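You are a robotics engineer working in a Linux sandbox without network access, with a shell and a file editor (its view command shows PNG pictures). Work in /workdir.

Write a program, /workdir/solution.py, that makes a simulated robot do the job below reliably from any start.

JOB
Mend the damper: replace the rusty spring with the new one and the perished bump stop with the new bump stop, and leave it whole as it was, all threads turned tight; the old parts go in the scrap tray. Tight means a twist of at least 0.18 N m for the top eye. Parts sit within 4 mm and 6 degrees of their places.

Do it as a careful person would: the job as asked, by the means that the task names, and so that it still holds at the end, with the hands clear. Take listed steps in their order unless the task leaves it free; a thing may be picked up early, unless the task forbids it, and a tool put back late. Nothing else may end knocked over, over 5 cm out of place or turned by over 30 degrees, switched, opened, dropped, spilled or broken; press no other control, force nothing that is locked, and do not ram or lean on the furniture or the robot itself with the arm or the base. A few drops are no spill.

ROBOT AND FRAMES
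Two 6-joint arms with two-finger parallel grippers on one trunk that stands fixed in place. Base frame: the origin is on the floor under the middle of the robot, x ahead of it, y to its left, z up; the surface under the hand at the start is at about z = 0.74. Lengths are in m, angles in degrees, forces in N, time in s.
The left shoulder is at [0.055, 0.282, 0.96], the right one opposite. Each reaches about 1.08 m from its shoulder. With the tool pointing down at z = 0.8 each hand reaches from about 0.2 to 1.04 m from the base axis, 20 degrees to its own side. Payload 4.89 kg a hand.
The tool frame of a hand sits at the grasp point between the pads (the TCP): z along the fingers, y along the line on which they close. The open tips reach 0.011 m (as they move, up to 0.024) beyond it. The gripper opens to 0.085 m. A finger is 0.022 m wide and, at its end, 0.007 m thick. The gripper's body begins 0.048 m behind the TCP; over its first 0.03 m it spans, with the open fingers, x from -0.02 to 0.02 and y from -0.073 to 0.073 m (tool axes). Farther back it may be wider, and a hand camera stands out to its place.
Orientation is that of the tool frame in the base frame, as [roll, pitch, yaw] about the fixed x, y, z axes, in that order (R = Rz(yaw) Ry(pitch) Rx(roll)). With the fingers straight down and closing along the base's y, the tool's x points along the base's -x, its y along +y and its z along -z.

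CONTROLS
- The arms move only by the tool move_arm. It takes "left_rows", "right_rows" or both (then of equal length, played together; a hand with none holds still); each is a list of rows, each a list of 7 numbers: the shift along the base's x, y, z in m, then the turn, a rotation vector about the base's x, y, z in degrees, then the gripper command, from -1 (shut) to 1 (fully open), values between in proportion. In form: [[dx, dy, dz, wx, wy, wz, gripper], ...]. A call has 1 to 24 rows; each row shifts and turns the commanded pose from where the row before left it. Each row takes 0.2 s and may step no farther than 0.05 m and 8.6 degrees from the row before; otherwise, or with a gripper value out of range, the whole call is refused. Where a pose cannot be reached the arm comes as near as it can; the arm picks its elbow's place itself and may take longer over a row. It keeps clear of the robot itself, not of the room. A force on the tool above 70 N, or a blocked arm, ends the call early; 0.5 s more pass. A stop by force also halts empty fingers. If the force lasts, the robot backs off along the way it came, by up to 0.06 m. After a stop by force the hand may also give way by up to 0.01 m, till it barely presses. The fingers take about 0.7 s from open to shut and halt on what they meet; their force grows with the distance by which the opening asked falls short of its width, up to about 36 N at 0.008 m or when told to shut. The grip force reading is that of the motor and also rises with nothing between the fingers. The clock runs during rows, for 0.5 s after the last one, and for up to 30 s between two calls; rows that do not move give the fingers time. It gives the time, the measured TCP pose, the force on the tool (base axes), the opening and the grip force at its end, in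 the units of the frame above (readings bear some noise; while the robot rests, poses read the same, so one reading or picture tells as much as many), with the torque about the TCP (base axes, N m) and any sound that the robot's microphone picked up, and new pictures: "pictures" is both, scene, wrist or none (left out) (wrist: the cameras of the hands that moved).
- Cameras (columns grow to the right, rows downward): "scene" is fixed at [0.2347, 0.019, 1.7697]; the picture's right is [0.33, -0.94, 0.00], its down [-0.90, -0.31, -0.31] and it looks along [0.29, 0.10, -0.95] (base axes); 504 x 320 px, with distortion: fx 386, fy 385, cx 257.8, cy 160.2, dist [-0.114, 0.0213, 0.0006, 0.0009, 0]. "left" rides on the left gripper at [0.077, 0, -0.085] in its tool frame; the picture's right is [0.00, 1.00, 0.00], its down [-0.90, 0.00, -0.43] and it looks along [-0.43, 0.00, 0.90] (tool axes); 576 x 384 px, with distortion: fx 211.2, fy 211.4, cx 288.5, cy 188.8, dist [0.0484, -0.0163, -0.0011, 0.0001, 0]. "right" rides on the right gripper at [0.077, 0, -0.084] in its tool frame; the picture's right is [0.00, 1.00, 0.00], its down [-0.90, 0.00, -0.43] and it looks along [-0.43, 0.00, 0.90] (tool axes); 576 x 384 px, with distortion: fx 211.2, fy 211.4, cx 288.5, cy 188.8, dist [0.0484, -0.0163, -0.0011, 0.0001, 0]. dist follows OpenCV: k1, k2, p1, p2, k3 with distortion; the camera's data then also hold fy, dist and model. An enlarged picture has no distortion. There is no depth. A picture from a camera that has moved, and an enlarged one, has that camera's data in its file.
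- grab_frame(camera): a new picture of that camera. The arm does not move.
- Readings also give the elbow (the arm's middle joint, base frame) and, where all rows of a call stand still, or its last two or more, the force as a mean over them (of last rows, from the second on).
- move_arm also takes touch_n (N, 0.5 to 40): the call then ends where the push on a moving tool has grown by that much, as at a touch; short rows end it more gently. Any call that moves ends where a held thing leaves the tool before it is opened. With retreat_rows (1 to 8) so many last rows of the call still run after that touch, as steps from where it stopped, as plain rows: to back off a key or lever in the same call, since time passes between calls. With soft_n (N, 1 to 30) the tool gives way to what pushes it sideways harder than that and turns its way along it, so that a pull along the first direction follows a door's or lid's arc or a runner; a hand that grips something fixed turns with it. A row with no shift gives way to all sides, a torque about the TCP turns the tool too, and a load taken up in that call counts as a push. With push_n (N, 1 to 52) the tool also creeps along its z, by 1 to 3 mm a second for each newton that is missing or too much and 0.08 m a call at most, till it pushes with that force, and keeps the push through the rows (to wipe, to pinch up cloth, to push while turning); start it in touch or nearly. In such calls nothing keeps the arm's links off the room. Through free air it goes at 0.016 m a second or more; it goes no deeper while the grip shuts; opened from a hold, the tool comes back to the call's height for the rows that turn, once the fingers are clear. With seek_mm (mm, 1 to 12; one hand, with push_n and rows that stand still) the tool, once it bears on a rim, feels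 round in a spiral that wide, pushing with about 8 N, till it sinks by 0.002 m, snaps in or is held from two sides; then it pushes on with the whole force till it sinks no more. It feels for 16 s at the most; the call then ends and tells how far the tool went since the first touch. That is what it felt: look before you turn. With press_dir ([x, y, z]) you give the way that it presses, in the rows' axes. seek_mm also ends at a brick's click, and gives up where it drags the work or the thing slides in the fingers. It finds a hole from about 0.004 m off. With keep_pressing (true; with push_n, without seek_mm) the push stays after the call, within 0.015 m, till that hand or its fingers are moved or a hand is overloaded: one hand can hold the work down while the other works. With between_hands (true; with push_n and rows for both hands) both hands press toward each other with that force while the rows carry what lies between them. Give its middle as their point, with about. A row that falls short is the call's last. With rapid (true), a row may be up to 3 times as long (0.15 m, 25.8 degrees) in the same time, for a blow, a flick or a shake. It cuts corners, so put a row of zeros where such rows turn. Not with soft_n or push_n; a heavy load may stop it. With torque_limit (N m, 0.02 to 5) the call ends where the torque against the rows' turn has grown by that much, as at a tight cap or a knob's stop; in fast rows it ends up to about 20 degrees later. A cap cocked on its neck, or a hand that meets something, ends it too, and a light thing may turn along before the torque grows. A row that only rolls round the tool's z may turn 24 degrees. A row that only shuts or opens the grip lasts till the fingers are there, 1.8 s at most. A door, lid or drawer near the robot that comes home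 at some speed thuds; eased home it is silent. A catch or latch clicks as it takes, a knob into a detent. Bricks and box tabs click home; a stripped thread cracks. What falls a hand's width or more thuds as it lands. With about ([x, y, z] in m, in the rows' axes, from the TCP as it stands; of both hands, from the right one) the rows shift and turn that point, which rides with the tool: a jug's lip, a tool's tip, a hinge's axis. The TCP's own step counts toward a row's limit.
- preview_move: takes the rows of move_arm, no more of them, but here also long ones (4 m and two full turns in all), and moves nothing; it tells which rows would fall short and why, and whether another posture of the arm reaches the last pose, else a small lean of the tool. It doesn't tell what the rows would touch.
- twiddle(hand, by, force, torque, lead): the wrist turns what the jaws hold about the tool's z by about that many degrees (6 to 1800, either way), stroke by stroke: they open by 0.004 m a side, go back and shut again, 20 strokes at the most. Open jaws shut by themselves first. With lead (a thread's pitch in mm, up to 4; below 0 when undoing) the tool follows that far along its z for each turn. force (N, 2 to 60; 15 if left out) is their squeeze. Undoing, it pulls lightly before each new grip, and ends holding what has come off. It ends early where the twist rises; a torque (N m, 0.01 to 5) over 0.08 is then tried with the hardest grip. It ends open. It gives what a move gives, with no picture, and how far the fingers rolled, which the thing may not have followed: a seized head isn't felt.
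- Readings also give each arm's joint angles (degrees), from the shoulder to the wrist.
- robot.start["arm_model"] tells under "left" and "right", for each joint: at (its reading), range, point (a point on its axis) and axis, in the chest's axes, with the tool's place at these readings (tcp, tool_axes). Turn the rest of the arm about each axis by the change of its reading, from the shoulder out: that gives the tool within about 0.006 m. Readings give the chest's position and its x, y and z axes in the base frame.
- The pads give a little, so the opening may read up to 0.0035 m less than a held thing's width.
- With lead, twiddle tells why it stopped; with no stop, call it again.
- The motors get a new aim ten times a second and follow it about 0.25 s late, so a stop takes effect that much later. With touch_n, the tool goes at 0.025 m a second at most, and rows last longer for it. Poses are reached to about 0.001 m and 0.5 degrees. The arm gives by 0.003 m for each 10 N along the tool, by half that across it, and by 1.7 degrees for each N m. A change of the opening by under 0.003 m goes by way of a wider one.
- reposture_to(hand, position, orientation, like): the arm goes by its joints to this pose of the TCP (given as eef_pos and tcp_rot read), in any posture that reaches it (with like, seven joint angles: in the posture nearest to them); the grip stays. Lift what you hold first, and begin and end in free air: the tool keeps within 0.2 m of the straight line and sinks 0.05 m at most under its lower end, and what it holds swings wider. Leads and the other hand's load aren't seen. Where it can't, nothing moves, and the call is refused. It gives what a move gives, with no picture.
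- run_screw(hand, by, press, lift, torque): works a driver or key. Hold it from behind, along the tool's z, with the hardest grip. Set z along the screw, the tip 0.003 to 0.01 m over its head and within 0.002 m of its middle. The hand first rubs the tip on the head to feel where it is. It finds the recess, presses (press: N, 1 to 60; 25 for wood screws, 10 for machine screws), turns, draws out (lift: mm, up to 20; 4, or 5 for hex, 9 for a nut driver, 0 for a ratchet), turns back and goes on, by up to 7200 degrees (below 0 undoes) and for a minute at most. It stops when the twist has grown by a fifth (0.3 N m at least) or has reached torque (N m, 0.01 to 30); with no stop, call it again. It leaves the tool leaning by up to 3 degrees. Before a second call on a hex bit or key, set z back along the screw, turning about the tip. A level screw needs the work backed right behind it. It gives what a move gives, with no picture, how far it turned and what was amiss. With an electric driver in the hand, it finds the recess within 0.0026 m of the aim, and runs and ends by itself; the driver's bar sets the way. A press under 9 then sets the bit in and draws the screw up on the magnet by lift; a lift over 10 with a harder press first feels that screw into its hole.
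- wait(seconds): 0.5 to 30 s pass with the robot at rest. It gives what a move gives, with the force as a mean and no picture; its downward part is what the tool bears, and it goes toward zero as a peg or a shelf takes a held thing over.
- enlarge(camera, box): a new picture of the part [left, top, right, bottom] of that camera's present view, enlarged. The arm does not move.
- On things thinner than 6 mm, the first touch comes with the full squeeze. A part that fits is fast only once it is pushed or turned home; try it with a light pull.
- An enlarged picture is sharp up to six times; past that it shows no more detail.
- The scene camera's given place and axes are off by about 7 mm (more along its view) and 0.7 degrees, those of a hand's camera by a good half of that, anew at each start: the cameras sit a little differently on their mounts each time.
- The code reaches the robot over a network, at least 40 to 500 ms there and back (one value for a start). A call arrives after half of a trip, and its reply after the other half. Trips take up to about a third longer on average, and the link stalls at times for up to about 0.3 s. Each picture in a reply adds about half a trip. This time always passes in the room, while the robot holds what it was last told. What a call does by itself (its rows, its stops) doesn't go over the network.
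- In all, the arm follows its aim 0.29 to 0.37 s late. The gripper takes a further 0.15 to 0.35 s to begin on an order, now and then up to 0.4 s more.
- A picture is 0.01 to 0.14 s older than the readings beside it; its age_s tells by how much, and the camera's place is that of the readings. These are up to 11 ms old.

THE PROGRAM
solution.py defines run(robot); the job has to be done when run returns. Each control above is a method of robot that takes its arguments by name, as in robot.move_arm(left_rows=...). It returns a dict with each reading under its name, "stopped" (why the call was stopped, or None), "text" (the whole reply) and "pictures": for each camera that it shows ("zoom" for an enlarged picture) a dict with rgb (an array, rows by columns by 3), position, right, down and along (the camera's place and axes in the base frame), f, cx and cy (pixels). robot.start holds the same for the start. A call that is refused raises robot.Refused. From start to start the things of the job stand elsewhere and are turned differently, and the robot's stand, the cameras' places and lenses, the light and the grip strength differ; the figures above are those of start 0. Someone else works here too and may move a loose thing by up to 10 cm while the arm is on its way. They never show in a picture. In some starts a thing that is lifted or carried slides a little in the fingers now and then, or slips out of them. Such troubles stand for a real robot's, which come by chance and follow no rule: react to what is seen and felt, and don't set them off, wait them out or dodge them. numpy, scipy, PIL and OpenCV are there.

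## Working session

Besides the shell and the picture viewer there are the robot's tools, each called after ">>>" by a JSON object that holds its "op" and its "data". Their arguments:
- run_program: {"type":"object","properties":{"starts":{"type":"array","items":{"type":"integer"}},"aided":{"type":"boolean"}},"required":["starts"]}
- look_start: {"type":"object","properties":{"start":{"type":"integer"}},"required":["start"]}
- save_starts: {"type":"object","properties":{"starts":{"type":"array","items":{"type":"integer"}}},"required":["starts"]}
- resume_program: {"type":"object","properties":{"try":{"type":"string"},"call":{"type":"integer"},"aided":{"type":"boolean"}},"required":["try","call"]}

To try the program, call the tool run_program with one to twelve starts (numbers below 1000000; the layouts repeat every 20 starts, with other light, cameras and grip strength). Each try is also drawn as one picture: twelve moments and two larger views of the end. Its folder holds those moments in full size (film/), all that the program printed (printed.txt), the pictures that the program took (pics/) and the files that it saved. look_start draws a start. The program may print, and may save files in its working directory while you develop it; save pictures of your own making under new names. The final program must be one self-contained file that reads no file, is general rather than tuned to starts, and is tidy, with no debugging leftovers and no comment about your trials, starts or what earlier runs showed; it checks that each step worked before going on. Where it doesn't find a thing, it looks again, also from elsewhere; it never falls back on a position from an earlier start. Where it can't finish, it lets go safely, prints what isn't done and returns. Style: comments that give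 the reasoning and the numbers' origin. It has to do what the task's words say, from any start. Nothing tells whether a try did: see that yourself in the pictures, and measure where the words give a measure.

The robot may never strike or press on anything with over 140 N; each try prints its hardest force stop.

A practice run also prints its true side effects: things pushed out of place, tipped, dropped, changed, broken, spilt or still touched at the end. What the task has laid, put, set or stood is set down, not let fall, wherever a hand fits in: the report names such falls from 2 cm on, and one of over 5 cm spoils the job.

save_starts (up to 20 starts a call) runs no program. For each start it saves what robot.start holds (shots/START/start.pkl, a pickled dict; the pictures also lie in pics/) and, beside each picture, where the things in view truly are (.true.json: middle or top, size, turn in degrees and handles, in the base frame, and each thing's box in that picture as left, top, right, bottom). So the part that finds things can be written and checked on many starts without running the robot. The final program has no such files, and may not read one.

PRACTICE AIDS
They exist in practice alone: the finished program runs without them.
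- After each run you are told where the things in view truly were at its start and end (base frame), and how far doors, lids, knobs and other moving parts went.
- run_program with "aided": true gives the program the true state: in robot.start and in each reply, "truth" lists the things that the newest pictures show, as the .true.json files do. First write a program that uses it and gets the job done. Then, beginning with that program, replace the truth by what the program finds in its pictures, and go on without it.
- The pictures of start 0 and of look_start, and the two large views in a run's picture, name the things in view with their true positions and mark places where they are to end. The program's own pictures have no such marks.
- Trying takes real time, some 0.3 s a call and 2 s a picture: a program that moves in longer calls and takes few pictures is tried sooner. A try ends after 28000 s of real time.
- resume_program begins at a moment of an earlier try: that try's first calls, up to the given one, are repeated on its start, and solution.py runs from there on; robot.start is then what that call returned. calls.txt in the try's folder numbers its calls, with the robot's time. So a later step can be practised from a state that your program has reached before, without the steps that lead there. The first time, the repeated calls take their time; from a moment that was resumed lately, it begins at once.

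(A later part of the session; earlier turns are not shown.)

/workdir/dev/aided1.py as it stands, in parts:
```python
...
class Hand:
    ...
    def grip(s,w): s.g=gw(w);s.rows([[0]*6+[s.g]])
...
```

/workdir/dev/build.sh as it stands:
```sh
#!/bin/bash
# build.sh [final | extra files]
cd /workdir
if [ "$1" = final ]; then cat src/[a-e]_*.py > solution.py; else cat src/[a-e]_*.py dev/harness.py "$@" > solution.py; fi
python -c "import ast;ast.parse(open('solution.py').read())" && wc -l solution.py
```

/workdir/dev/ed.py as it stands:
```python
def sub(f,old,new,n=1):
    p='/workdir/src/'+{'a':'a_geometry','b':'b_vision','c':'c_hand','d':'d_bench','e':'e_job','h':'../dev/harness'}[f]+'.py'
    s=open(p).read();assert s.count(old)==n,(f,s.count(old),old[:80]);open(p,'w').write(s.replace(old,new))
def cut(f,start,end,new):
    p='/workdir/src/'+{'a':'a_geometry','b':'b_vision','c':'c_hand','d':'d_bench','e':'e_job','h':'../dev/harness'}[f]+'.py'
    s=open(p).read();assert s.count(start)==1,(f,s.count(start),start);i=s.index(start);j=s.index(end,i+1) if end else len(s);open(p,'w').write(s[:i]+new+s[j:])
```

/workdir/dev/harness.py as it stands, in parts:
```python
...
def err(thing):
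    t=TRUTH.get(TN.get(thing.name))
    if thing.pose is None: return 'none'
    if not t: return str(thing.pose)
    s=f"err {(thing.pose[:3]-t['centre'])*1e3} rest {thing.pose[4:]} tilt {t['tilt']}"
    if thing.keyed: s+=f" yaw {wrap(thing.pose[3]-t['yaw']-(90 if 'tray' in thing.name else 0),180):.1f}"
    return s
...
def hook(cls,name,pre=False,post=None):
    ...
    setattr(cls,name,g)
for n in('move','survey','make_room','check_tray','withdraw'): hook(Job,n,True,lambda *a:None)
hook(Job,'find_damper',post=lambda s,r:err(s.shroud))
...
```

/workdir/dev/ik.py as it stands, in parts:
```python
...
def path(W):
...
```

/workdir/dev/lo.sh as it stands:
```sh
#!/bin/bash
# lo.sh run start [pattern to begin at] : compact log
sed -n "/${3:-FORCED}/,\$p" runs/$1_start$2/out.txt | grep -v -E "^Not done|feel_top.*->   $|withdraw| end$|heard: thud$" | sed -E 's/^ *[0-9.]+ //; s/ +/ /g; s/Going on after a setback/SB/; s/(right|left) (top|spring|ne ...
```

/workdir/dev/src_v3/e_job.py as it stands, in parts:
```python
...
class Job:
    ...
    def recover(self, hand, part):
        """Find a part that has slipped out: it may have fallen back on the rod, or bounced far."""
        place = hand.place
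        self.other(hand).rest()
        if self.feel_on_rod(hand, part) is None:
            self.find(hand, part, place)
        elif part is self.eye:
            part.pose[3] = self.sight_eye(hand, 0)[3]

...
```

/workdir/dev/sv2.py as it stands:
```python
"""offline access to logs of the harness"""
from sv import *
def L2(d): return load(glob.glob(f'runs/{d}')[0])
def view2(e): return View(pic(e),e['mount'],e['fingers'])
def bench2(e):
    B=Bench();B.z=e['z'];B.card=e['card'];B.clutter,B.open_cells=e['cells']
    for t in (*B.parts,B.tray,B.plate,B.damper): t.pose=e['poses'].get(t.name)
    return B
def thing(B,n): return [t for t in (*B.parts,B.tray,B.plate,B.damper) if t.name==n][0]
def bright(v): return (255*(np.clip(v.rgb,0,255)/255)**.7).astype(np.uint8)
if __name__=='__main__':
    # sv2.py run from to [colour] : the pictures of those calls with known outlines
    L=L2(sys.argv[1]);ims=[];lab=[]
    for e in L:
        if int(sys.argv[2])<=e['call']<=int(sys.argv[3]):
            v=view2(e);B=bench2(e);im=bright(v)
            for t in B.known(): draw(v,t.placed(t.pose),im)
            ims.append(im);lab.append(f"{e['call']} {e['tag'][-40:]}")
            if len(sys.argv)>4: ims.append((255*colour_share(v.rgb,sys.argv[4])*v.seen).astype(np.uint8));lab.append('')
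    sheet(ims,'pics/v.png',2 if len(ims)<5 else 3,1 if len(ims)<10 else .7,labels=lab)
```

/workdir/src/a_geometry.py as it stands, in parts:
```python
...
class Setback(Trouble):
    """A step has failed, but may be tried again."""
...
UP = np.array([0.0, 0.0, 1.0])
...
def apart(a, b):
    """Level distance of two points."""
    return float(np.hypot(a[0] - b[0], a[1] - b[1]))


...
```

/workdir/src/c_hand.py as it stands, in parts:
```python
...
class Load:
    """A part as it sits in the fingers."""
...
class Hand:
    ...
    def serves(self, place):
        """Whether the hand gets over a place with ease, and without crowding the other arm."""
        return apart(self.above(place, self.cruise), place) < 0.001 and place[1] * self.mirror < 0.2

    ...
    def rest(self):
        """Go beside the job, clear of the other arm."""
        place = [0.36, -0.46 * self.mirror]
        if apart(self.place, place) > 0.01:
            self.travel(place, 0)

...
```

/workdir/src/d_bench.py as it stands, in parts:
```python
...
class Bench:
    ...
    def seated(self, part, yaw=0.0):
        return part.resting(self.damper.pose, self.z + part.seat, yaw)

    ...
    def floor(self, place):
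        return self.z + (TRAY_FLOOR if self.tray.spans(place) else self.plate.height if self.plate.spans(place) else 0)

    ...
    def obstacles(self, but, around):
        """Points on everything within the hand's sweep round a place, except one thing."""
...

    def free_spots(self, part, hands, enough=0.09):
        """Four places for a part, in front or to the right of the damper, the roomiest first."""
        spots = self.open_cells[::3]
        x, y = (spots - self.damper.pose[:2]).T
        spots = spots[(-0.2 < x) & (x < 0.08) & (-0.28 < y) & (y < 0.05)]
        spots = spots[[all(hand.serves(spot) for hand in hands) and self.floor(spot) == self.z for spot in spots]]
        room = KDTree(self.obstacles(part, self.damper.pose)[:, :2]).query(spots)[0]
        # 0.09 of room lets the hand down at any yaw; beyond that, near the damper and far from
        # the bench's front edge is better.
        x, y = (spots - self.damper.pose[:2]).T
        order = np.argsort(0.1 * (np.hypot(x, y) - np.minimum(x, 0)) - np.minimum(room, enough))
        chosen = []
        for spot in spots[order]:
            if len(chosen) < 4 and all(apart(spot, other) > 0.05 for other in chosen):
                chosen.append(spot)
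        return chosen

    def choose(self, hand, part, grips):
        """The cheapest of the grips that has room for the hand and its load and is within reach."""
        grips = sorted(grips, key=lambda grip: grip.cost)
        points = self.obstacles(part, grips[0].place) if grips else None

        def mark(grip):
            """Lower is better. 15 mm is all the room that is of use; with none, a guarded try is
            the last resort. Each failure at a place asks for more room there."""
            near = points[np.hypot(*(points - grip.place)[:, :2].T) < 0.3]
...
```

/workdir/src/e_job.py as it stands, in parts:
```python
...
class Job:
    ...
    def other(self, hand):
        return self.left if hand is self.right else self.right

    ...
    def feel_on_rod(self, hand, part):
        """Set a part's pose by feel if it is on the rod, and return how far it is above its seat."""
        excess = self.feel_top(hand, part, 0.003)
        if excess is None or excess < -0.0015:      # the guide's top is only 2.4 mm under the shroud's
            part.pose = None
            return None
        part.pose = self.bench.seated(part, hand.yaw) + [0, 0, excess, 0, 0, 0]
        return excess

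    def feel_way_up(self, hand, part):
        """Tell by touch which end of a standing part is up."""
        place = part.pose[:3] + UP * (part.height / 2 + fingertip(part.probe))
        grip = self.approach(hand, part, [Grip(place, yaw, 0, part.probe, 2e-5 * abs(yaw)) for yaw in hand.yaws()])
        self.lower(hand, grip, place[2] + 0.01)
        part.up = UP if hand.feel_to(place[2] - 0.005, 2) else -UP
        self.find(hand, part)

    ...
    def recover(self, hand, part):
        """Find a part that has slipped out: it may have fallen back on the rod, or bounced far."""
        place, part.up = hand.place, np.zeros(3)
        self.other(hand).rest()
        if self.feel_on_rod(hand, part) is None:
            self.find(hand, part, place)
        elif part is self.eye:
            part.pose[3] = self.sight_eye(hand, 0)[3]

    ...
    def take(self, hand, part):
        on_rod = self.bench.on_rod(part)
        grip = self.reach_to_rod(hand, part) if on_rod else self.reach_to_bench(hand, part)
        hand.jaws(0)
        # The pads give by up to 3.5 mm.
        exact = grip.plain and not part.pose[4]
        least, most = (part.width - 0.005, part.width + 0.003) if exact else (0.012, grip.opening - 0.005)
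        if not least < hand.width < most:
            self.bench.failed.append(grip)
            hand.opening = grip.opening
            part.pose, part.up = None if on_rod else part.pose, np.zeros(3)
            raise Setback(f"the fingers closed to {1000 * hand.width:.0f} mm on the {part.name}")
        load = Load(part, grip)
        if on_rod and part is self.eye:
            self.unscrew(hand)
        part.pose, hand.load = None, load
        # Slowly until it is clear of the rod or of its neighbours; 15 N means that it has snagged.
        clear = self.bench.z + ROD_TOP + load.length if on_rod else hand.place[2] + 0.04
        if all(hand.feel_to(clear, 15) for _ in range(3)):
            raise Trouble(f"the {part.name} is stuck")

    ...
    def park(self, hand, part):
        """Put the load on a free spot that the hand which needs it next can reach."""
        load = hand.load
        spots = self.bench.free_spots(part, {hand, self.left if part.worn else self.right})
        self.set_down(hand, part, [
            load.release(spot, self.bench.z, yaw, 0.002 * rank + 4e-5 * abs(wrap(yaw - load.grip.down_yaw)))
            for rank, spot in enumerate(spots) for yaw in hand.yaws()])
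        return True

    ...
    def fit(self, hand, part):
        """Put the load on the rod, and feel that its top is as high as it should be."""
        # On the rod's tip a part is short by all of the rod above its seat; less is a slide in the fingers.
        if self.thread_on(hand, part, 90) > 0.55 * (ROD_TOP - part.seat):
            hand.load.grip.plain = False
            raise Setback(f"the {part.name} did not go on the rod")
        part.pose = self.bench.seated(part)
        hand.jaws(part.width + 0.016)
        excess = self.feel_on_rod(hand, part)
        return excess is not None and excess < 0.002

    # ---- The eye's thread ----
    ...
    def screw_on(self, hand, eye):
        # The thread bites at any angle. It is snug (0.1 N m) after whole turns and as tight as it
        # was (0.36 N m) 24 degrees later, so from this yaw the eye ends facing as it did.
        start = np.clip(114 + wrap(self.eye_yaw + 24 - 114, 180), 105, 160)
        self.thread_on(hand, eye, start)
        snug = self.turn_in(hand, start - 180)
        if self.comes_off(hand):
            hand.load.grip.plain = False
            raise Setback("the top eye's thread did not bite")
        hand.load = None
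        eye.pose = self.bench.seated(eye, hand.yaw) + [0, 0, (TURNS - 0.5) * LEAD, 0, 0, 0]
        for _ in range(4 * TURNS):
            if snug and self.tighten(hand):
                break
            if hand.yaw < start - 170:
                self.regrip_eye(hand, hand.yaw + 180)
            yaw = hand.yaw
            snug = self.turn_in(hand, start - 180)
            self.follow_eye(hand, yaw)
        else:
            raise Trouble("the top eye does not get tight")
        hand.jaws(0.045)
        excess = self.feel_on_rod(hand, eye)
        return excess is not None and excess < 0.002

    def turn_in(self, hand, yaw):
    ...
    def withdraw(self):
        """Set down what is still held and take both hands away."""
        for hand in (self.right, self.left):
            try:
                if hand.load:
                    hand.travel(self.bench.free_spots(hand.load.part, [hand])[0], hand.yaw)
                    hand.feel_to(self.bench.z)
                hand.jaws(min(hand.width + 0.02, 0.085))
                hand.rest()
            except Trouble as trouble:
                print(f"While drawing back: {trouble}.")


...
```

```bash
cd /workdir && cat > /tmp/e2.py <<'EOF'
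import sys;sys.path.insert(0,'/workdir/dev')
from ed import *
cut('d','''    def free_spots(self''','''    def choose''','''    def free_spots(self, load, hands):
        """Four new places for a load, in front or to the right of the damper, the roomiest first."""
        spots = self.open_cells[::3]
        x, y = (spots - self.damper.pose[:2]).T
        spots = spots[(-0.2 < x) & (x < 0.08) & (-0.28 < y) & (y < 0.05)]
        spots = spots[[all(hand.serves(spot) for hand in hands) and self.floor(spot) == self.z for spot in spots]]
        room = KDTree(self.obstacles(load.part, self.damper.pose)[:, :2]).query(spots)[0]
        # 0.09 of room lets the hand down at any yaw, 0.15 also tilted; beyond that, near the damper
        # and far from the bench's front edge is better.
        enough = 0.09 if load.grip.plain else 0.15
        x, y = (spots - self.damper.pose[:2]).T
        chosen = [load.grip.place]
        for spot in spots[np.argsort(0.1 * (np.hypot(x, y) - np.minimum(x, 0)) - np.minimum(room, enough))]:
            if len(chosen) < 5 and all(apart(spot, other) > 0.05 for other in chosen):
                chosen.append(spot)
        return chosen[1:]

''')
sub('e','self.bench.free_spots(part, {hand','self.bench.free_spots(load, {hand')
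sub('e','self.bench.free_spots(hand.load.part, [hand])','self.bench.free_spots(hand.load, [hand])')
cut('e','''        if excess is None or excess < -0.0015''','''    def feel_way_up''','''        if excess is None or excess < -0.0015:      # the guide's top is only 2.4 mm under the shroud's
            part.pose, part.up = None, np.zeros(3)
            return False
        part.pose, part.up = self.bench.seated(part, hand.yaw) + [0, 0, excess, 0, 0, 0], UP * (excess < 0.002)
        return excess < 0.002

''')
sub('e','''"""Set a part's pose by feel if it is on the rod, and return how far it is above its seat."""''','''"""Set a part's pose by feel if it is on the rod. True if it is down on its seat."""''')
sub('e','''        excess = self.feel_on_rod(hand, part)
        return excess is not None and excess < 0.002
''','''        return self.feel_on_rod(hand, part)
''')
sub('e','''        excess = self.feel_on_rod(hand, eye)
        return excess is not None and excess < 0.002
''','''        return self.feel_on_rod(hand, eye)
''')
sub('e','''        place, part.up = hand.place, np.zeros(3)
        self.other(hand).rest()
        if self.feel_on_rod(hand, part) is None:
''','''        place = hand.place
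        self.other(hand).rest()
        self.feel_on_rod(hand, part)
        if part.pose is None:
''')
sub('e','''            hand.load.grip.plain = False
            raise Setback(f"the {part.name} did not go on the rod")''','''            hand.load.grip.plain, hand.load.up = False, np.zeros(3)
            raise Setback(f"the {part.name} did not go on the rod")''')
sub('e','''        load = Load(part, grip)
''','''        grip.plain &= part.probe is None or part.up.any()
        load = Load(part, grip)
''')
sub('h',"for n in('move','survey','make_room','check_tray','withdraw')","hook(Job,'feel_way_up',post=lambda s,r,h,t:err(t)+f' up {t.up}')\nhook(Job,'drag',True,post=lambda s,r,h,t:err(t))\nfor n in('move','survey','make_room','check_tray','withdraw')")
EOF
python /tmp/e2.py && dev/build.sh final && cat dev/pairs.py | head -40
```

```text
1441 solution.py
"""collect the view pairs of confirm() with truth"""
import sys;sys.path.insert(0,'dev')
from sv2 import *
def pairs(runs,names):
    out=[]
    for d in runs:
        L=load(d)
        for a,b in zip(L,L[1:]):
            if not(a['tag'].endswith('confirm') and b['tag']==a['tag'] and b['call']-a['call']==2): continue
            if out and out[-1]['es'][1] is a: continue
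            v=view2(b);c=v.on_level(np.array(288.),np.array(192.),.76)
            B=bench2(b);th=min([t for t in B.loose() if t is not B.tray],key=lambda t:np.linalg.norm(v.project(t.pose[:3])-[288,192]))
            if np.linalg.norm(view2(a).project(th.pose[:3])-[288,192])>60: continue
            t=tr(b,th.name)
            if th.name in names and t and apart(t['centre'],th.pose)<.02: out.append(dict(run=d[5:],call=b['call'],name=th.name,es=[a,b],truth=t,pose=th.pose))
    return out
if __name__=='__main__':
    P=pairs(sorted(glob.glob('runs/02[0-9]_*')),('shroud','spring guide','new bump stop'))
    pickle.dump(P,open('dev/pairs.pkl','wb'))
    import collections;print(collections.Counter((p['name'],p['truth']['tilt']) for p in P));print([p['truth'] for p in P if p['truth']['tilt']==90][0])
```

```bash
cd /workdir && python - <<'EOF'
import sys;sys.path.insert(0,'/workdir/dev')
from ed import *
sub('e','''        if excess is None or excess < -0.0015:      # the guide's top is only 2.4 mm under the shroud's
''','''        # The guide's top is only 2.4 mm under the shroud's.
        if excess is None or part is self.shroud and excess < -0.0015:
''')
EOF
dev/build.sh final
```

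```text
1442 solution.py
```

>>> {"op": "run_program", "data": {"starts": [101,103,113]}}

```text
start 101: the program ran to its end; ended at 982 s after 497 calls; force stops 0; side effects: none; picture: runs/023_start101/film.png
truly, at the start (base frame, m): new bump stop middle [0.45, -0.007, 0.75], turned -125.0 degrees; new spring middle [0.658, -0.013, 0.799], turned -31.0 degrees; blue shroud middle [0.555, -0.065, 0.893], turned -90.0 degrees; top eye middle [0.555, -0.065, 0.952], turned -90.0 degrees; rusty spring middle [0.555, -0.065, 0.861], turned -90.0 degrees; scrap top [0.524, 0.112, 0.744], turned -87.0 degrees
truly, at the end (base frame, m): new bump stop middle [0.555, -0.066, 0.885], turned 24.0 degrees; new spring middle [0.555, -0.066, 0.861], turned 102.0 degrees; spring guide middle [0.555, -0.065, 0.92], turned 176.0 degrees; blue shroud middle [0.554, -0.065, 0.893], turned 178.0 degrees; top eye middle [0.555, -0.065, 0.952], turned -90.0 degrees; rusty spring middle [0.499, 0.105, 0.761], turned 92.0 degrees; perished bump stop middle [0.595, 0.114, 0.754], turned -42.0 degrees; scrap top [0.524, 0.112, 0.744], turned -87.0 degrees; rubber bush middle [0.475, -0.465, 0.751], turned -90.0 degrees; rubber bush middle [0.475, -0.405, 0.751], turned -90.0 degrees; head nut middle [0.49, 0.44, 0.749], turned -90.0 degrees; head nut middle [0.49, 0.39, 0.749], turned -90.0 degrees; rubber bush middle [0.533, -0.465, 0.751], turned -90.0 degrees; head nut middle [0.49, 0.34, 0.749], turned -90.0 degrees; rubber bush middle [0.533, -0.405, 0.751], turned -90.0 degrees; wheel hub middle [0.525, -0.595, 0.768], turned -90.0 degrees
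The damper is mended and the old parts are in the tray.

start 103: the program ran to its end; ended at 1280 s after 679 calls; force stops 11, the hardest at 86 N; side effects: none; picture: runs/023_start103/film.png
truly, at the start (base frame, m): new bump stop middle [0.72, -0.17, 0.75], turned 72.0 degrees; new spring middle [0.657, -0.217, 0.799], turned 131.0 degrees; blue shroud middle [0.605, -0.115, 0.893], turned -90.0 degrees; top eye middle [0.605, -0.115, 0.952], turned -90.0 degrees; rusty spring middle [0.605, -0.115, 0.861], turned -90.0 degrees; scrap top [0.593, 0.079, 0.744], turned -66.0 degrees; rubber bush middle [0.525, -0.455, 0.751], turned -90.0 degrees; rubber bush middle [0.583, -0.455, 0.751], turned -90.0 degrees
truly, at the end (base frame, m): new bump stop middle [0.606, -0.115, 0.885], turned -75.0 degrees; new spring middle [0.606, -0.114, 0.861], turned -113.0 degrees; blue shroud middle [0.604, -0.115, 0.893], turned 177.0 degrees; top eye middle [0.605, -0.115, 0.952], turned -89.0 degrees; rusty spring middle [0.572, 0.075, 0.761], turned 114.0 degrees; perished bump stop middle [0.656, 0.109, 0.754], turned -21.0 degrees; scrap top [0.593, 0.078, 0.744], turned -66.0 degrees; rubber bush middle [0.525, -0.455, 0.751], turned -90.0 degrees; rubber bush middle [0.525, -0.515, 0.751], turned -90.0 degrees; head nut middle [0.54, 0.39, 0.749], turned -90.0 degrees; head nut middle [0.54, 0.34, 0.749], turned -90.0 degrees; rubber bush middle [0.583, -0.455, 0.751], turned -90.0 degrees; rubber bush middle [0.583, -0.515, 0.751], turned -90.0 degrees; head nut middle [0.54, 0.29, 0.749], turned -90.0 degrees; hollow dowel middle [0.605, 0.375, 0.748], turned -90.0 degrees; wheel hub middle [0.575, -0.645, 0.768], turned -90.0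 degrees
Going on after a setback: the right hand was stopped: stopped in row 3 (right hand): the force on the tool passed its limit at 70 N (the readings are from after the stop); the commanded pose is now the measured one.
Going on after a setback: the right hand was stopped: stopped in row 3 (right hand): the force on the tool passed its limit at 70 N (the readings are from after the stop); the commanded pose is now the measured one.
Going on after a setback: the right hand was stopped: stopped in row 3 (right hand): the force on the tool passed its limit at 70 N (the readings are from after the stop); the commanded pose is now the measured one.
Going on after a setback: the right hand was stopped: stopped in row 3 (right hand): the force on the tool passed its limit at 70 N (the readings are from after the stop); the commanded pose is now the measured one.
Going on after a setback: the right hand was stopped: stopped in row 3 (right hand): the force on the tool passed its limit at 70 N (the readings are from after the stop); the commanded pose is now the measured one.
Going on after a setback: the top eye slipped out of the fingers.
Going on after a setback: the right hand was stopped: stopped in row 6 (right hand): the force on the tool passed its limit at 80 N (the readings are from after the stop); the commanded pose is now the measured one.
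Going on after a setback: the right hand was stopped: stopped in row 6 (right hand): the force on the tool passed its limit at 86 N (the readings are from after the stop); the commanded pose is now the measured one.
Going on after a setback: the right hand was stopped: stopped in row 6 (right hand): the force on the tool passed its limit at 83 N (the readings are from after the stop); the commanded pose is now the measured one.
Going on after a setback: the right hand was stopped: stopped in row 6 (right hand): the force on the tool passed its limit at 82 N (the readings are from after the stop); the commanded pose is now the measured one.
Going on after a setback: the right hand was stopped: stopped in row 6 (right hand): the force on the tool passed its limit at 82 N (the readings are from after the stop); the commanded pose is now the measured one.
Going on after a setback: the fingers closed to 0 mm on the top eye.
The damper is mended and the old parts are in the tray.

start 113: the program ran to its end; ended at 793 s after 456 calls; force stops 0; side effects: none; picture: runs/023_start113/film.png
truly, at the start (base frame, m): new bump stop middle [0.656, -0.171, 0.75], turned -24.0 degrees; new spring middle [0.592, 0.069, 0.799], turned -126.0 degrees; blue shroud middle [0.655, 0.035, 0.893], turned -90.0 degrees; top eye middle [0.655, 0.035, 0.952], turned -90.0 degrees; rusty spring middle [0.655, 0.035, 0.861], turned -90.0 degrees; scrap top [0.691, 0.2, 0.744], turned -67.0 degrees; rubber bush middle [0.575, -0.305, 0.751], turned -90.0 degrees; rubber bush middle [0.633, -0.305, 0.751], turned -90.0 degrees
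truly, at the end (base frame, m): new spring middle [0.654, 0.035, 0.861], turned 11.0 degrees; blue shroud middle [0.655, 0.034, 0.893], turned 180.0 degrees; top eye middle [0.655, 0.035, 0.952], turned -89.0 degrees; rusty spring middle [0.669, 0.185, 0.761], turned 113.0 degrees; perished bump stop middle [0.755, 0.225, 0.754], turned -41.0 degrees; scrap top [0.691, 0.2, 0.744], turned -67.0 degrees; head nut middle [0.59, 0.44, 0.749], turned -90.0 degrees; head nut middle [0.59, 0.49, 0.749], turned -90.0 degrees; rubber bush middle [0.575, -0.365, 0.751], turned -90.0 degrees; head nut middle [0.59, 0.39, 0.749], turned -90.0 degrees; head nut middle [0.59, 0.54, 0.749], turned -90.0 degrees; wheel hub middle [0.625, -0.495, 0.768], turned -90.0 degrees; rubber bush middle [0.575, -0.305, 0.751], turned -90.0 degrees; plug cap middle [0.655, 0.4, 0.764], turned -90.0 degrees; rubber bush middle [0.633, -0.365, 0.751], turned -90.0 degrees; hollow dowel middle [0.655, 0.465, 0.748], turned -90.0 degrees
The damper is mended and the old parts are in the tray.
```

```bash
cd /workdir && ls runs/023_start103 runs/023_start103/film | head -40; grep -n -i -E "passed its limit|left the tool" runs/023_start103/calls.txt | cut -c1-260 | head -14; head -c 600 runs/023_start103/calls.txt
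```

```text
runs/023_start103:
calls.txt
film
film.png
pics
printed.txt
solution.py

runs/023_start103/film:
00_0s.png
01_53s.png
02_90s.png
03_140s.png
04_194s.png
05_303s.png
06_426s.png
07_622s.png
08_728s.png
09_902s.png
10_1060s.png
11_1280s.png
1 3.8 s move_arm
2 5.8 s move_arm
3 6.0 s grab_frame
4 8.1 s move_arm
5 8.2 s grab_frame
6 13.0 s move_arm
7 17.8 s move_arm
8 19.4 s move_arm
9 19.6 s grab_frame
10 21.4 s move_arm
11 21.6 s grab_frame
12 24.5 s move_arm
13 24.6 s grab_frame
14 27.6 s move_arm
15 27.8 s grab_frame
16 30.9 s move_arm
17 31.0 s grab_frame
18 33.9 s move_arm
19 34.0 s grab_frame
20 39.9 s move_arm
21 40.0 s enlarge
22 45.8 s move_arm
23 47.8 s move_arm
24 47.9 s enlarge
25 53.3 s move_arm
26 56.9 s move_arm
27 58.5 s move_arm
28 58.7 s grab_frame
29 60.6 s move_arm
30 60.7 s grab_frame
31 63.6 s move_arm
32 63.7
```

View /workdir/runs/023_start103/film.png

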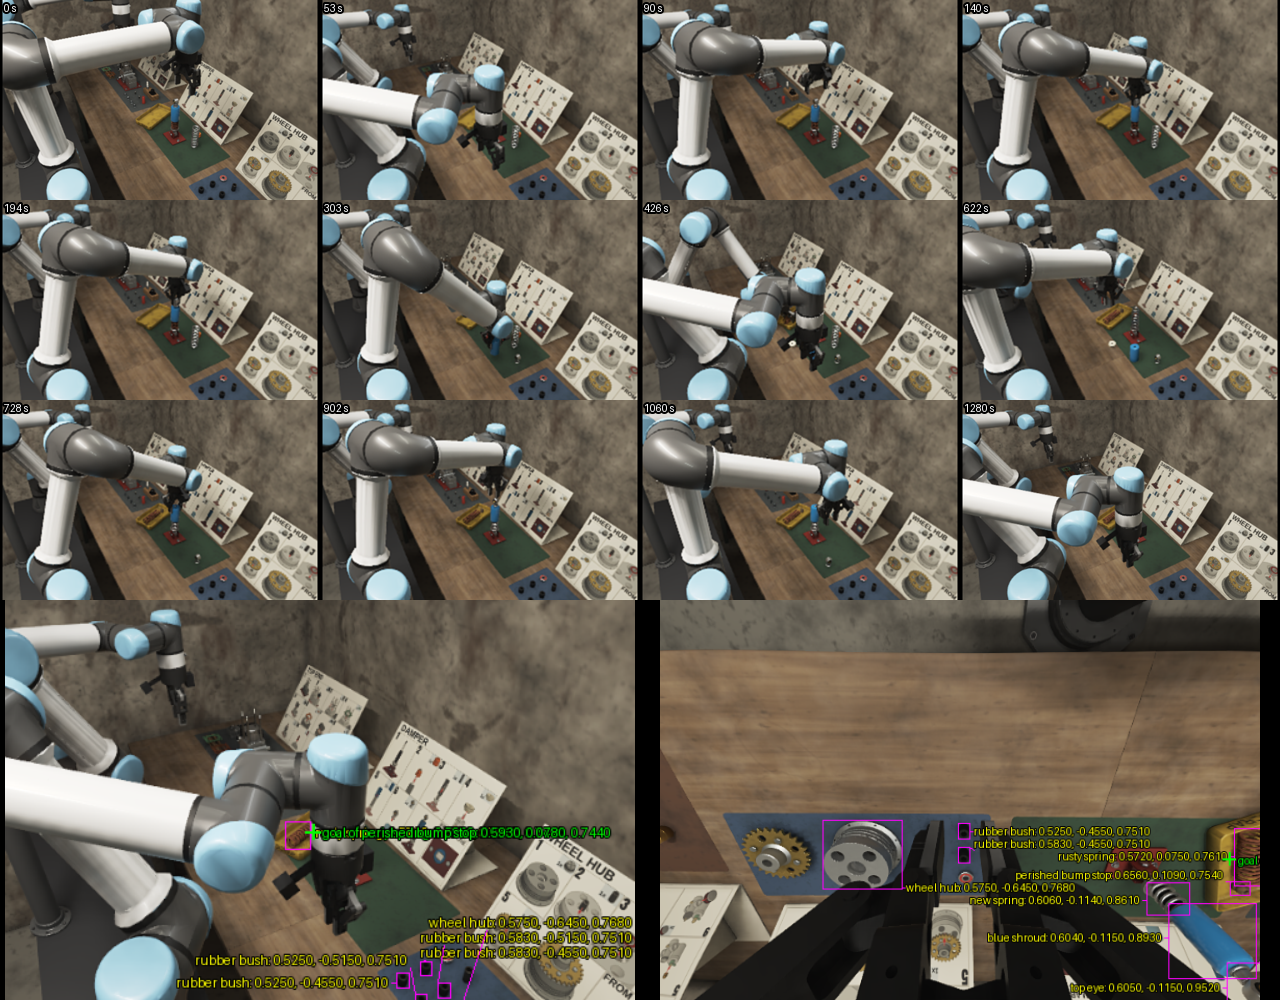

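```bash
cd /workdir && dev/build.sh
```

```text
1533 solution.py
```

>>> {"op": "run_program", "data": {"starts": [103,104,106,108,109,111,115,117], "aided": true}}

```text
start 103: the program ran to its end; ended at 949 s after 504 calls; force stops 0; side effects: none; picture: runs/024_start103/film.png
truly, at the start (base frame, m): new bump stop middle [0.72, -0.17, 0.75], turned 72.0 degrees; new spring middle [0.657, -0.217, 0.799], turned 131.0 degrees; blue shroud middle [0.605, -0.115, 0.893], turned -90.0 degrees; top eye middle [0.605, -0.115, 0.952], turned -90.0 degrees; rusty spring middle [0.605, -0.115, 0.861], turned -90.0 degrees; scrap top [0.593, 0.079, 0.744], turned -66.0 degrees; rubber bush middle [0.525, -0.455, 0.751], turned -90.0 degrees; rubber bush middle [0.583, -0.455, 0.751], turned -90.0 degrees
truly, at the end (base frame, m): new bump stop middle [0.605, -0.114, 0.885], turned -76.0 degrees; new spring middle [0.605, -0.116, 0.861], turned -115.0 degrees; blue shroud middle [0.606, -0.115, 0.893], turned -171.0 degrees; top eye middle [0.605, -0.115, 0.952], turned -91.0 degrees; rusty spring middle [0.57, 0.076, 0.761], turned 114.0 degrees; perished bump stop middle [0.657, 0.105, 0.754], turned -21.0 degrees; scrap top [0.593, 0.079, 0.744], turned -66.0 degrees; rubber bush middle [0.525, -0.455, 0.751], turned -90.0 degrees; rubber bush middle [0.525, -0.515, 0.751], turned -90.0 degrees; head nut middle [0.54, 0.39, 0.749], turned -90.0 degrees; head nut middle [0.54, 0.34, 0.749], turned -90.0 degrees; rubber bush middle [0.583, -0.455, 0.751], turned -90.0 degrees; rubber bush middle [0.583, -0.515, 0.751], turned -90.0 degrees; head nut middle [0.54, 0.29, 0.749], turned -90.0 degrees; hollow dowel middle [0.605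, 0.375, 0.748], turned -90.0 degrees; wheel hub middle [0.575, -0.645, 0.768], turned -90.0 degrees
The damper is mended and the old parts are in the tray.

start 104: the program ran to its end; ended at 1086 s after 514 calls; force stops 0; side effects: none; picture: runs/024_start104/film.png
truly, at the start (base frame, m): new bump stop middle [0.48, -0.027, 0.75], turned -72.0 degrees; new spring middle [0.585, -0.18, 0.799], turned 180.0 degrees; blue shroud middle [0.555, 0.035, 0.893], turned -90.0 degrees; top eye middle [0.555, 0.035, 0.952], turned -90.0 degrees; rusty spring middle [0.555, 0.035, 0.861], turned -90.0 degrees; scrap top [0.526, 0.169, 0.744], turned -61.0 degrees; plug cap middle [0.555, 0.4, 0.764], turned -90.0 degrees; reed valve middle [0.635, 0.435, 0.771], turned -90.0 degrees; spark plug middle [0.635, 0.505, 0.794], turned -90.0 degrees; head nut middle [0.49, 0.39, 0.749], turned -90.0 degrees; hollow dowel middle [0.555, 0.465, 0.748], turned -90.0 degrees; head nut middle [0.49, 0.44, 0.749], turned -90.0 degrees
truly, at the end (base frame, m): new spring middle [0.555, 0.034, 0.861], turned -46.0 degrees; blue shroud middle [0.554, 0.035, 0.893], turned -171.0 degrees; top eye middle [0.555, 0.035, 0.952], turned -90.0 degrees; rusty spring middle [0.509, 0.152, 0.761], turned 120.0 degrees; perished bump stop middle [0.59, 0.204, 0.754], turned -16.0 degrees; scrap top [0.526, 0.169, 0.744], turned -61.0 degrees; head nut middle [0.49, 0.44, 0.749], turned -90.0 degrees; head nut middle [0.49, 0.49, 0.749], turned -90.0 degrees; wheel hub middle [0.525, -0.495, 0.768], turned -90.0 degrees; head nut middle [0.49, 0.39, 0.749], turned -90.0 degrees; rubber bush middle [0.475, -0.365, 0.751], turned -90.0 degrees; head nut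 middle [0.49, 0.54, 0.749], turned -90.0 degrees; plug cap middle [0.555, 0.4, 0.764], turned -90.0 degrees; rubber bush middle [0.475, -0.305, 0.751], turned -90.0 degrees; hollow dowel middle [0.555, 0.465, 0.748], turned -90.0 degrees; rubber bush middle [0.533, -0.365, 0.751], turned -90.0 degrees
the spring guide is no longer where it was.
The damper is mended and the old parts are in the tray.

start 106: the program ran to its end; ended at 842 s after 475 calls; force stops 0; side effects: none; picture: runs/024_start106/film.png
truly, at the start (base frame, m): new bump stop middle [0.701, 0.041, 0.75], turned 10.0 degrees; new spring middle [0.687, -0.239, 0.799], turned -157.0 degrees; blue shroud middle [0.605, -0.015, 0.893], turned -90.0 degrees; top eye middle [0.605, -0.015, 0.952], turned -90.0 degrees; rusty spring middle [0.605, -0.015, 0.861], turned -90.0 degrees; scrap top [0.533, 0.132, 0.744], turned -68.0 degrees
truly, at the end (base frame, m): new bump stop middle [0.606, -0.015, 0.885], turned 117.0 degrees; new spring middle [0.606, -0.015, 0.861], turned -19.0 degrees; spring guide middle [0.605, -0.015, 0.921], turned -157.0 degrees; blue shroud middle [0.606, -0.015, 0.893], turned -175.0 degrees; top eye middle [0.61, -0.156, 0.761], turned -90.0 degrees; rusty spring middle [0.51, 0.128, 0.761], turned 113.0 degrees; perished bump stop middle [0.601, 0.16, 0.754], turned -23.0 degrees; scrap top [0.533, 0.132, 0.744], turned -68.0 degrees; rubber bush middle [0.525, -0.415, 0.751], turned -90.0 degrees; head nut middle [0.54, 0.44, 0.749], turned -90.0 degrees; head nut middle [0.54, 0.49, 0.749], turned -90.0 degrees; head nut middle [0.54, 0.39, 0.749], turned -90.0 degrees; rubber bush middle [0.525, -0.355, 0.751], turned -90.0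 degrees; wheel hub middle [0.575, -0.545, 0.768], turned -90.0 degrees; head nut middle [0.54, 0.34, 0.749], turned -90.0 degrees; rubber bush middle [0.583, -0.415, 0.751], turned -90.0 degrees
the new bump stop is no longer where it was.
Stopped: the shroud is not to be found.
Not done: fit the shroud; screw the top eye tight; check the tray.

start 108: the program ran to its end; ended at 818 s after 384 calls; force stops 0; side effects: none; picture: runs/024_start108/film.png
truly, at the start (base frame, m): new bump stop middle [0.612, -0.147, 0.75], turned -156.0 degrees; new spring middle [0.712, -0.162, 0.799], turned -157.0 degrees; blue shroud middle [0.605, -0.015, 0.893], turned -90.0 degrees; top eye middle [0.605, -0.015, 0.952], turned -90.0 degrees; rusty spring middle [0.605, -0.015, 0.861], turned -90.0 degrees; scrap top [0.525, 0.174, 0.744], turned -85.0 degrees; scrap tray middle [0.525, 0.174, 0.755], turned -85.0 degrees
truly, at the end (base frame, m): new bump stop middle [0.605, -0.015, 0.885], turned -113.0 degrees; new spring middle [0.606, -0.015, 0.861], turned -22.0 degrees; spring guide middle [0.54, -0.023, 0.748], turned 144.0 degrees; blue shroud middle [0.51, -0.14, 0.779], turned 58.0 degrees; top eye middle [0.612, -0.249, 0.761], turned -90.0 degrees; rusty spring middle [0.502, 0.177, 0.761], turned 95.0 degrees; perished bump stop middle [0.596, 0.181, 0.754], turned -40.0 degrees; scrap top [0.525, 0.174, 0.744], turned -85.0 degrees; rubber bush middle [0.525, -0.415, 0.751], turned -90.0 degrees; head nut middle [0.54, 0.44, 0.749], turned -90.0 degrees; head nut middle [0.54, 0.49, 0.749], turned -90.0 degrees; rubber bush middle [0.525, -0.355, 0.751], turned -90.0 degrees; head nut middle [0.54, 0.39, 0.749], turned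 -90.0 degrees; wheel hub middle [0.575, -0.545, 0.768], turned -90.0 degrees; head nut middle [0.54, 0.34, 0.749], turned -90.0 degrees; rubber bush middle [0.583, -0.415, 0.751], turned -90.0 degrees
omething 57 mm early.
the right hand met something 57 mm early.
the right hand has no room for the spring guide.
Stopped: the right hand has no room for the spring guide.
Not done: fit the spring guide; fit the shroud; screw the top eye tight; check the tray.

start 109: the program ran to its end; ended at 1094 s after 528 calls; force stops 0; side effects: none; picture: runs/024_start109/film.png
truly, at the start (base frame, m): new bump stop middle [0.46, 0.003, 0.75], turned 163.0 degrees; new spring middle [0.403, -0.022, 0.799], turned 21.0 degrees; blue shroud middle [0.555, 0.035, 0.893], turned -90.0 degrees; top eye middle [0.555, 0.035, 0.952], turned -90.0 degrees; rusty spring middle [0.555, 0.035, 0.861], turned -90.0 degrees; scrap top [0.532, 0.179, 0.744], turned -107.0 degrees; plug cap middle [0.555, 0.4, 0.764], turned -90.0 degrees; head nut middle [0.49, 0.39, 0.749], turned -90.0 degrees; scrap tray middle [0.532, 0.179, 0.755], turned -107.0 degrees; reed valve middle [0.635, 0.435, 0.771], turned -90.0 degrees; head nut middle [0.49, 0.44, 0.749], turned -90.0 degrees; spark plug middle [0.635, 0.505, 0.794], turned -90.0 degrees; hollow dowel middle [0.555, 0.465, 0.748], turned -90.0 degrees
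truly, at the end (base frame, m): new bump stop middle [0.555, 0.035, 0.885], turned -120.0 degrees; new spring middle [0.556, 0.035, 0.861], turned 155.0 degrees; spring guide middle [0.555, 0.036, 0.92], turned -179.0 degrees; blue shroud middle [0.555, 0.034, 0.893], turned -179.0 degrees; top eye middle [0.555, 0.035, 0.952], turned -89.0 degrees; rusty spring middle [0.508, 0.19, 0.761], turned 73.0 degrees; perished bump stop middle [0.598, 0.159, 0.754], turned -152.0 degrees; scrap top [0.532, 0.179, 0.744], turned -107.0 degrees; head nut middle [0.49, 0.44, 0.749], turned -90.0 degrees; head nut middle [0.49, 0.49, 0.749], turned -90.0 degrees; wheel hub middle [0.525, -0.495, 0.768], turned -90.0 degrees; head nut middle [0.49, 0.39, 0.749], turned -90.0 degrees; rubber bush middle [0.475, -0.365, 0.751], turned -90.0 degrees; head nut middle [0.49, 0.54, 0.749], turned -90.0 degrees; plug cap middle [0.555, 0.4, 0.764], turned -90.0 degrees; rubber bush middle [0.475, -0.305, 0.751], turned -90.0 degrees
The damper is mended and the old parts are in the tray.

start 111: the program ran to its end; ended at 1043 s after 570 calls; force stops 0; side effects: none; picture: runs/024_start111/film.png
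truly, at the start (base frame, m): new bump stop middle [0.466, -0.17, 0.75], turned -140.0 degrees; new spring middle [0.524, -0.181, 0.799], turned 179.0 degrees; blue shroud middle [0.605, -0.115, 0.893], turned -90.0 degrees; top eye middle [0.605, -0.115, 0.952], turned -90.0 degrees; rusty spring middle [0.605, -0.115, 0.861], turned -90.0 degrees; scrap top [0.52, 0.057, 0.744], turned -84.0 degrees
truly, at the end (base frame, m): new bump stop middle [0.605, -0.115, 0.885], turned 80.0 degrees; new spring middle [0.606, -0.115, 0.861], turned -52.0 degrees; spring guide middle [0.605, -0.116, 0.92], turned -173.0 degrees; blue shroud middle [0.605, -0.116, 0.893], turned 179.0 degrees; top eye middle [0.605, -0.115, 0.952], turned -89.0 degrees; rusty spring middle [0.496, 0.059, 0.761], turned 97.0 degrees; perished bump stop middle [0.592, 0.065, 0.754], turned -39.0 degrees; scrap top [0.52, 0.057, 0.744], turned -84.0 degrees; rubber bush middle [0.525, -0.455, 0.751], turned -90.0 degrees; rubber bush middle [0.525, -0.515, 0.751], turned -90.0 degrees; head nut middle [0.54, 0.39, 0.749], turned -90.0 degrees; head nut middle [0.54, 0.34, 0.749], turned -90.0 degrees; rubber bush middle [0.583, -0.455, 0.751], turned -90.0 degrees; rubber bush middle [0.583, -0.515, 0.751], turned -90.0 degrees; head nut middle [0.54, 0.29, 0.749], turned -90.0 degrees; hollow dowel middle [0.605, 0.375, 0.748], turned -90.0 degrees
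the new bump stop is no longer where it was.
The damper is mended and the old parts are in the tray.

start 115: the program ran to its end; ended at 860 s after 507 calls; force stops 0; side effects: none; picture: runs/024_start115/film.png
truly, at the start (base frame, m): new bump stop middle [0.487, -0.165, 0.75], turned 89.0 degrees; new spring middle [0.505, -0.072, 0.799], turned -135.0 degrees; blue shroud middle [0.555, 0.035, 0.893], turned -90.0 degrees; top eye middle [0.555, 0.035, 0.952], turned -90.0 degrees; rusty spring middle [0.555, 0.035, 0.861], turned -90.0 degrees; scrap top [0.537, 0.245, 0.744], turned -112.0 degrees; plug cap middle [0.555, 0.4, 0.764], turned -90.0 degrees; scrap tray middle [0.537, 0.245, 0.755], turned -112.0 degrees; head nut middle [0.49, 0.39, 0.749], turned -90.0 degrees; head nut middle [0.49, 0.44, 0.749], turned -90.0 degrees; reed valve middle [0.635, 0.435, 0.771], turned -90.0 degrees; hollow dowel middle [0.555, 0.465, 0.748], turned -90.0 degrees; head nut middle [0.49, 0.49, 0.749], turned -90.0 degrees; spark plug middle [0.635, 0.505, 0.794], turned -90.0 degrees
truly, at the end (base frame, m): new bump stop middle [0.555, 0.035, 0.885], turned 153.0 degrees; new spring middle [0.555, 0.036, 0.861], turned -5.0 degrees; spring guide middle [0.555, 0.035, 0.92], turned 91.0 degrees; blue shroud middle [0.556, 0.035, 0.893], turned 179.0 degrees; top eye middle [0.555, 0.035, 0.952], turned -90.0 degrees; rusty spring middle [0.516, 0.26, 0.761], turned 68.0 degrees; perished bump stop middle [0.602, 0.22, 0.754], turned -157.0 degrees; scrap top [0.537, 0.245, 0.744], turned -112.0 degrees; head nut middle [0.49, 0.44, 0.749], turned -90.0 degrees; head nut middle [0.49, 0.49, 0.749], turned -90.0 degrees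; wheel hub middle [0.525, -0.495, 0.768], turned -90.0 degrees; rubber bush middle [0.475, -0.365, 0.751], turned -90.0 degrees; head nut middle [0.49, 0.39, 0.749], turned -90.0 degrees; head nut middle [0.49, 0.54, 0.749], turned -90.0 degrees; plug cap middle [0.555, 0.4, 0.764], turned -90.0 degrees; rubber bush middle [0.475, -0.305, 0.751], turned -90.0 degrees
the spring guide is no longer where it was.
The damper is mended and the old parts are in the tray.

start 117: the program ran to its end; ended at 905 s after 481 calls; force stops 0; side effects: none; picture: runs/024_start117/film.png
truly, at the start (base frame, m): new bump stop middle [0.47, -0.047, 0.75], turned 40.0 degrees; new spring middle [0.563, -0.17, 0.799], turned -179.0 degrees; blue shroud middle [0.555, -0.065, 0.893], turned -90.0 degrees; top eye middle [0.555, -0.065, 0.952], turned -90.0 degrees; rusty spring middle [0.555, -0.065, 0.861], turned -90.0 degrees; scrap top [0.506, 0.114, 0.744], turned -108.0 degrees
truly, at the end (base frame, m): new bump stop middle [0.555, -0.065, 0.885], turned 159.0 degrees; new spring middle [0.555, -0.064, 0.861], turned -45.0 degrees; spring guide middle [0.555, -0.064, 0.92], turned 90.0 degrees; blue shroud middle [0.555, -0.065, 0.893], turned 179.0 degrees; top eye middle [0.555, -0.065, 0.952], turned 92.0 degrees; rusty spring middle [0.485, 0.126, 0.761], turned 72.0 degrees; perished bump stop middle [0.574, 0.092, 0.754], turned -153.0 degrees; scrap top [0.506, 0.114, 0.744], turned -108.0 degrees; rubber bush middle [0.475, -0.465, 0.751], turned -90.0 degrees; rubber bush middle [0.475, -0.405, 0.751], turned -90.0 degrees; head nut middle [0.49, 0.44, 0.749], turned -90.0 degrees; head nut middle [0.49, 0.39, 0.749], turned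 -90.0 degrees; rubber bush middle [0.533, -0.465, 0.751], turned -90.0 degrees; head nut middle [0.49, 0.34, 0.749], turned -90.0 degrees; rubber bush middle [0.533, -0.405, 0.751], turned -90.0 degrees; wheel hub middle [0.525, -0.595, 0.768], turned -90.0 degrees
the spring guide is no longer where it was.
The damper is mended and the old parts are in the tray.
```

```bash
cd /workdir && echo == 106 && dev/lo.sh 024 106 "move right spring guide" | tail -32 | head -22; echo == 108; dev/lo.sh 024 108 "move right new spring" | head -60
```

```text
== 106
#314 feel_top right new bump stop 0.0030 -> 0.0003 
#314 > move right new spring
#318 search right new spring -> True err [0.8 0.3 0.1] rest [0. 0.] tilt 0 q 0.95@0 0.14@90 0.14@90 
#319 choose right new spring -> G([ 687.8 -238.7 838.1] y-45 t0 o57 d0 p1) 
#336 take right new spring -> w 0.0344 
#343 thread_on right new spring 90 -> 0.0011 xy [ 0.1 -0.2] 
#350 feel_top right new spring 0.0030 -> -0.0001 
#350 > move right spring guide
#354 search right spring guide -> True err [ 1.3 -0.4 0.6] rest [0. 0.] tilt 0 q 0.93@0 0.78@53 0.78@53 
#355 choose right spring guide -> G([ 582.3 -259.4 771.1] y-45 t0 o58 d0 p1) 
#371 take right spring guide -> w 0.0343 
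#377 thread_on right spring guide 90 -> -0.0001 xy [-0.5 -0.3] 
#385 feel_top right spring guide 0.0030 -> 0.0001 
#385 > move right shroud
#389 search right shroud -> True err [ 1.9 0.4 -0.1] rest [0. 0.] tilt 0 q 0.77@0 0.33@90 0.33@90 
#390 choose right shroud -> G([ 511.9 -139.6 796.1] y-45 t0 o66 d0 p1) 
#406 take right shroud -> w 0.0443 
#413 >> the right tool went since the first touch: [-0.0014, 0.0004, -0.0079] | stopped in row 3 (right hand): it sank and bears again, or is held fro
#414 thread_on right shroud 90 -> -0.0001 xy [-0. -0.4] 
#423 candidates shroud -> [] true [0.606, -0.015, 0.893] 
#427 candidates shroud -> [] true [0.606, -0.015, 0.893] 
#431 candidates shroud -> [] true [0.606, -0.015, 0.893] 
== 108
#267 > move right new spring
#271 search right new spring -> True err [ 0.2 -0.2 -0.1] rest [0. 0.] tilt 0 q 0.96@0 0.38@90 0.38@90 
#272 choose right new spring -> G([ 712.2 -162.2 837.9] y-45 t0 o57 d0 p1) 
#286 take right new spring -> w 0.035 
#293 thread_on right new spring 90 -> 0.0006 xy [0.2 0.5] 
#300 feel_top right new spring 0.0030 -> 0.0002 
#300 > move right spring guide
#304 search right spring guide -> True err [ 0.3 -0.2 0.4] rest [0. 0.] tilt 0 q 0.92@0 0.77@53 0.77@53 
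#305 choose right spring guide -> G([476.3 -30.2 770.9] y-45 t0 o58 d0 p1) 
#321 take right spring guide -> w 0.035 
#322 >> heard: thud | stopped in row 23 (right hand): the held thing left the tool
SB: the spring guide slipped out of the fingers.
#334 candidates spring guide -> [[541, -23, 0, 0, 0]] true [0.54, -0.023, 0.748] 
#338 search right spring guide -> True err [ 1. -0.1 0.4] rest [0. 0.] tilt 0 q 0.93@0 0.77@53 0.77@53 
#342 search right spring guide -> True err [ 1.2 -0.2 0.4] rest [0. 0.] tilt 0 q 0.92@0 0.77@53 0.77@53 
#343 choose right spring guide -> G([541.2 -23.2 780.2] y0 t0 o31 d0 p1) 
SB: the right hand met something 57 mm early.
#355 search right spring guide -> True err [ 0.8 -0.1 0.4] rest [0. 0.] tilt 0 q 0.91@0 0.77@53 0.77@53 
#356 choose right spring guide -> G([540.8 -23.1 780.2] y0 t0 o31 d0 p1) 
SB: the right hand met something 57 mm early.
#370 search right spring guide -> True err [0.9 0. 0.4] rest [0. 0.] tilt 0 q 0.93@0 0.77@53 0.77@53 
SB: the right hand has no room for the spring guide.
#371 > make_room right spring guide
#371 > move left spring guide
#376 search left spring guide -> True err [-0.1 0.9 0.4] rest [0. 0.] tilt 0 q 0.92@0 0.79@53 0.79@53 
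#376 > drag right spring guide
#381 search right spring guide -> True err [ 0.9 -0.2 0.4] rest [0. 0.] tilt 0 q 0.92@0 0.78@53 0.78@53 
Stopped: the right hand has no room for the spring guide.
```

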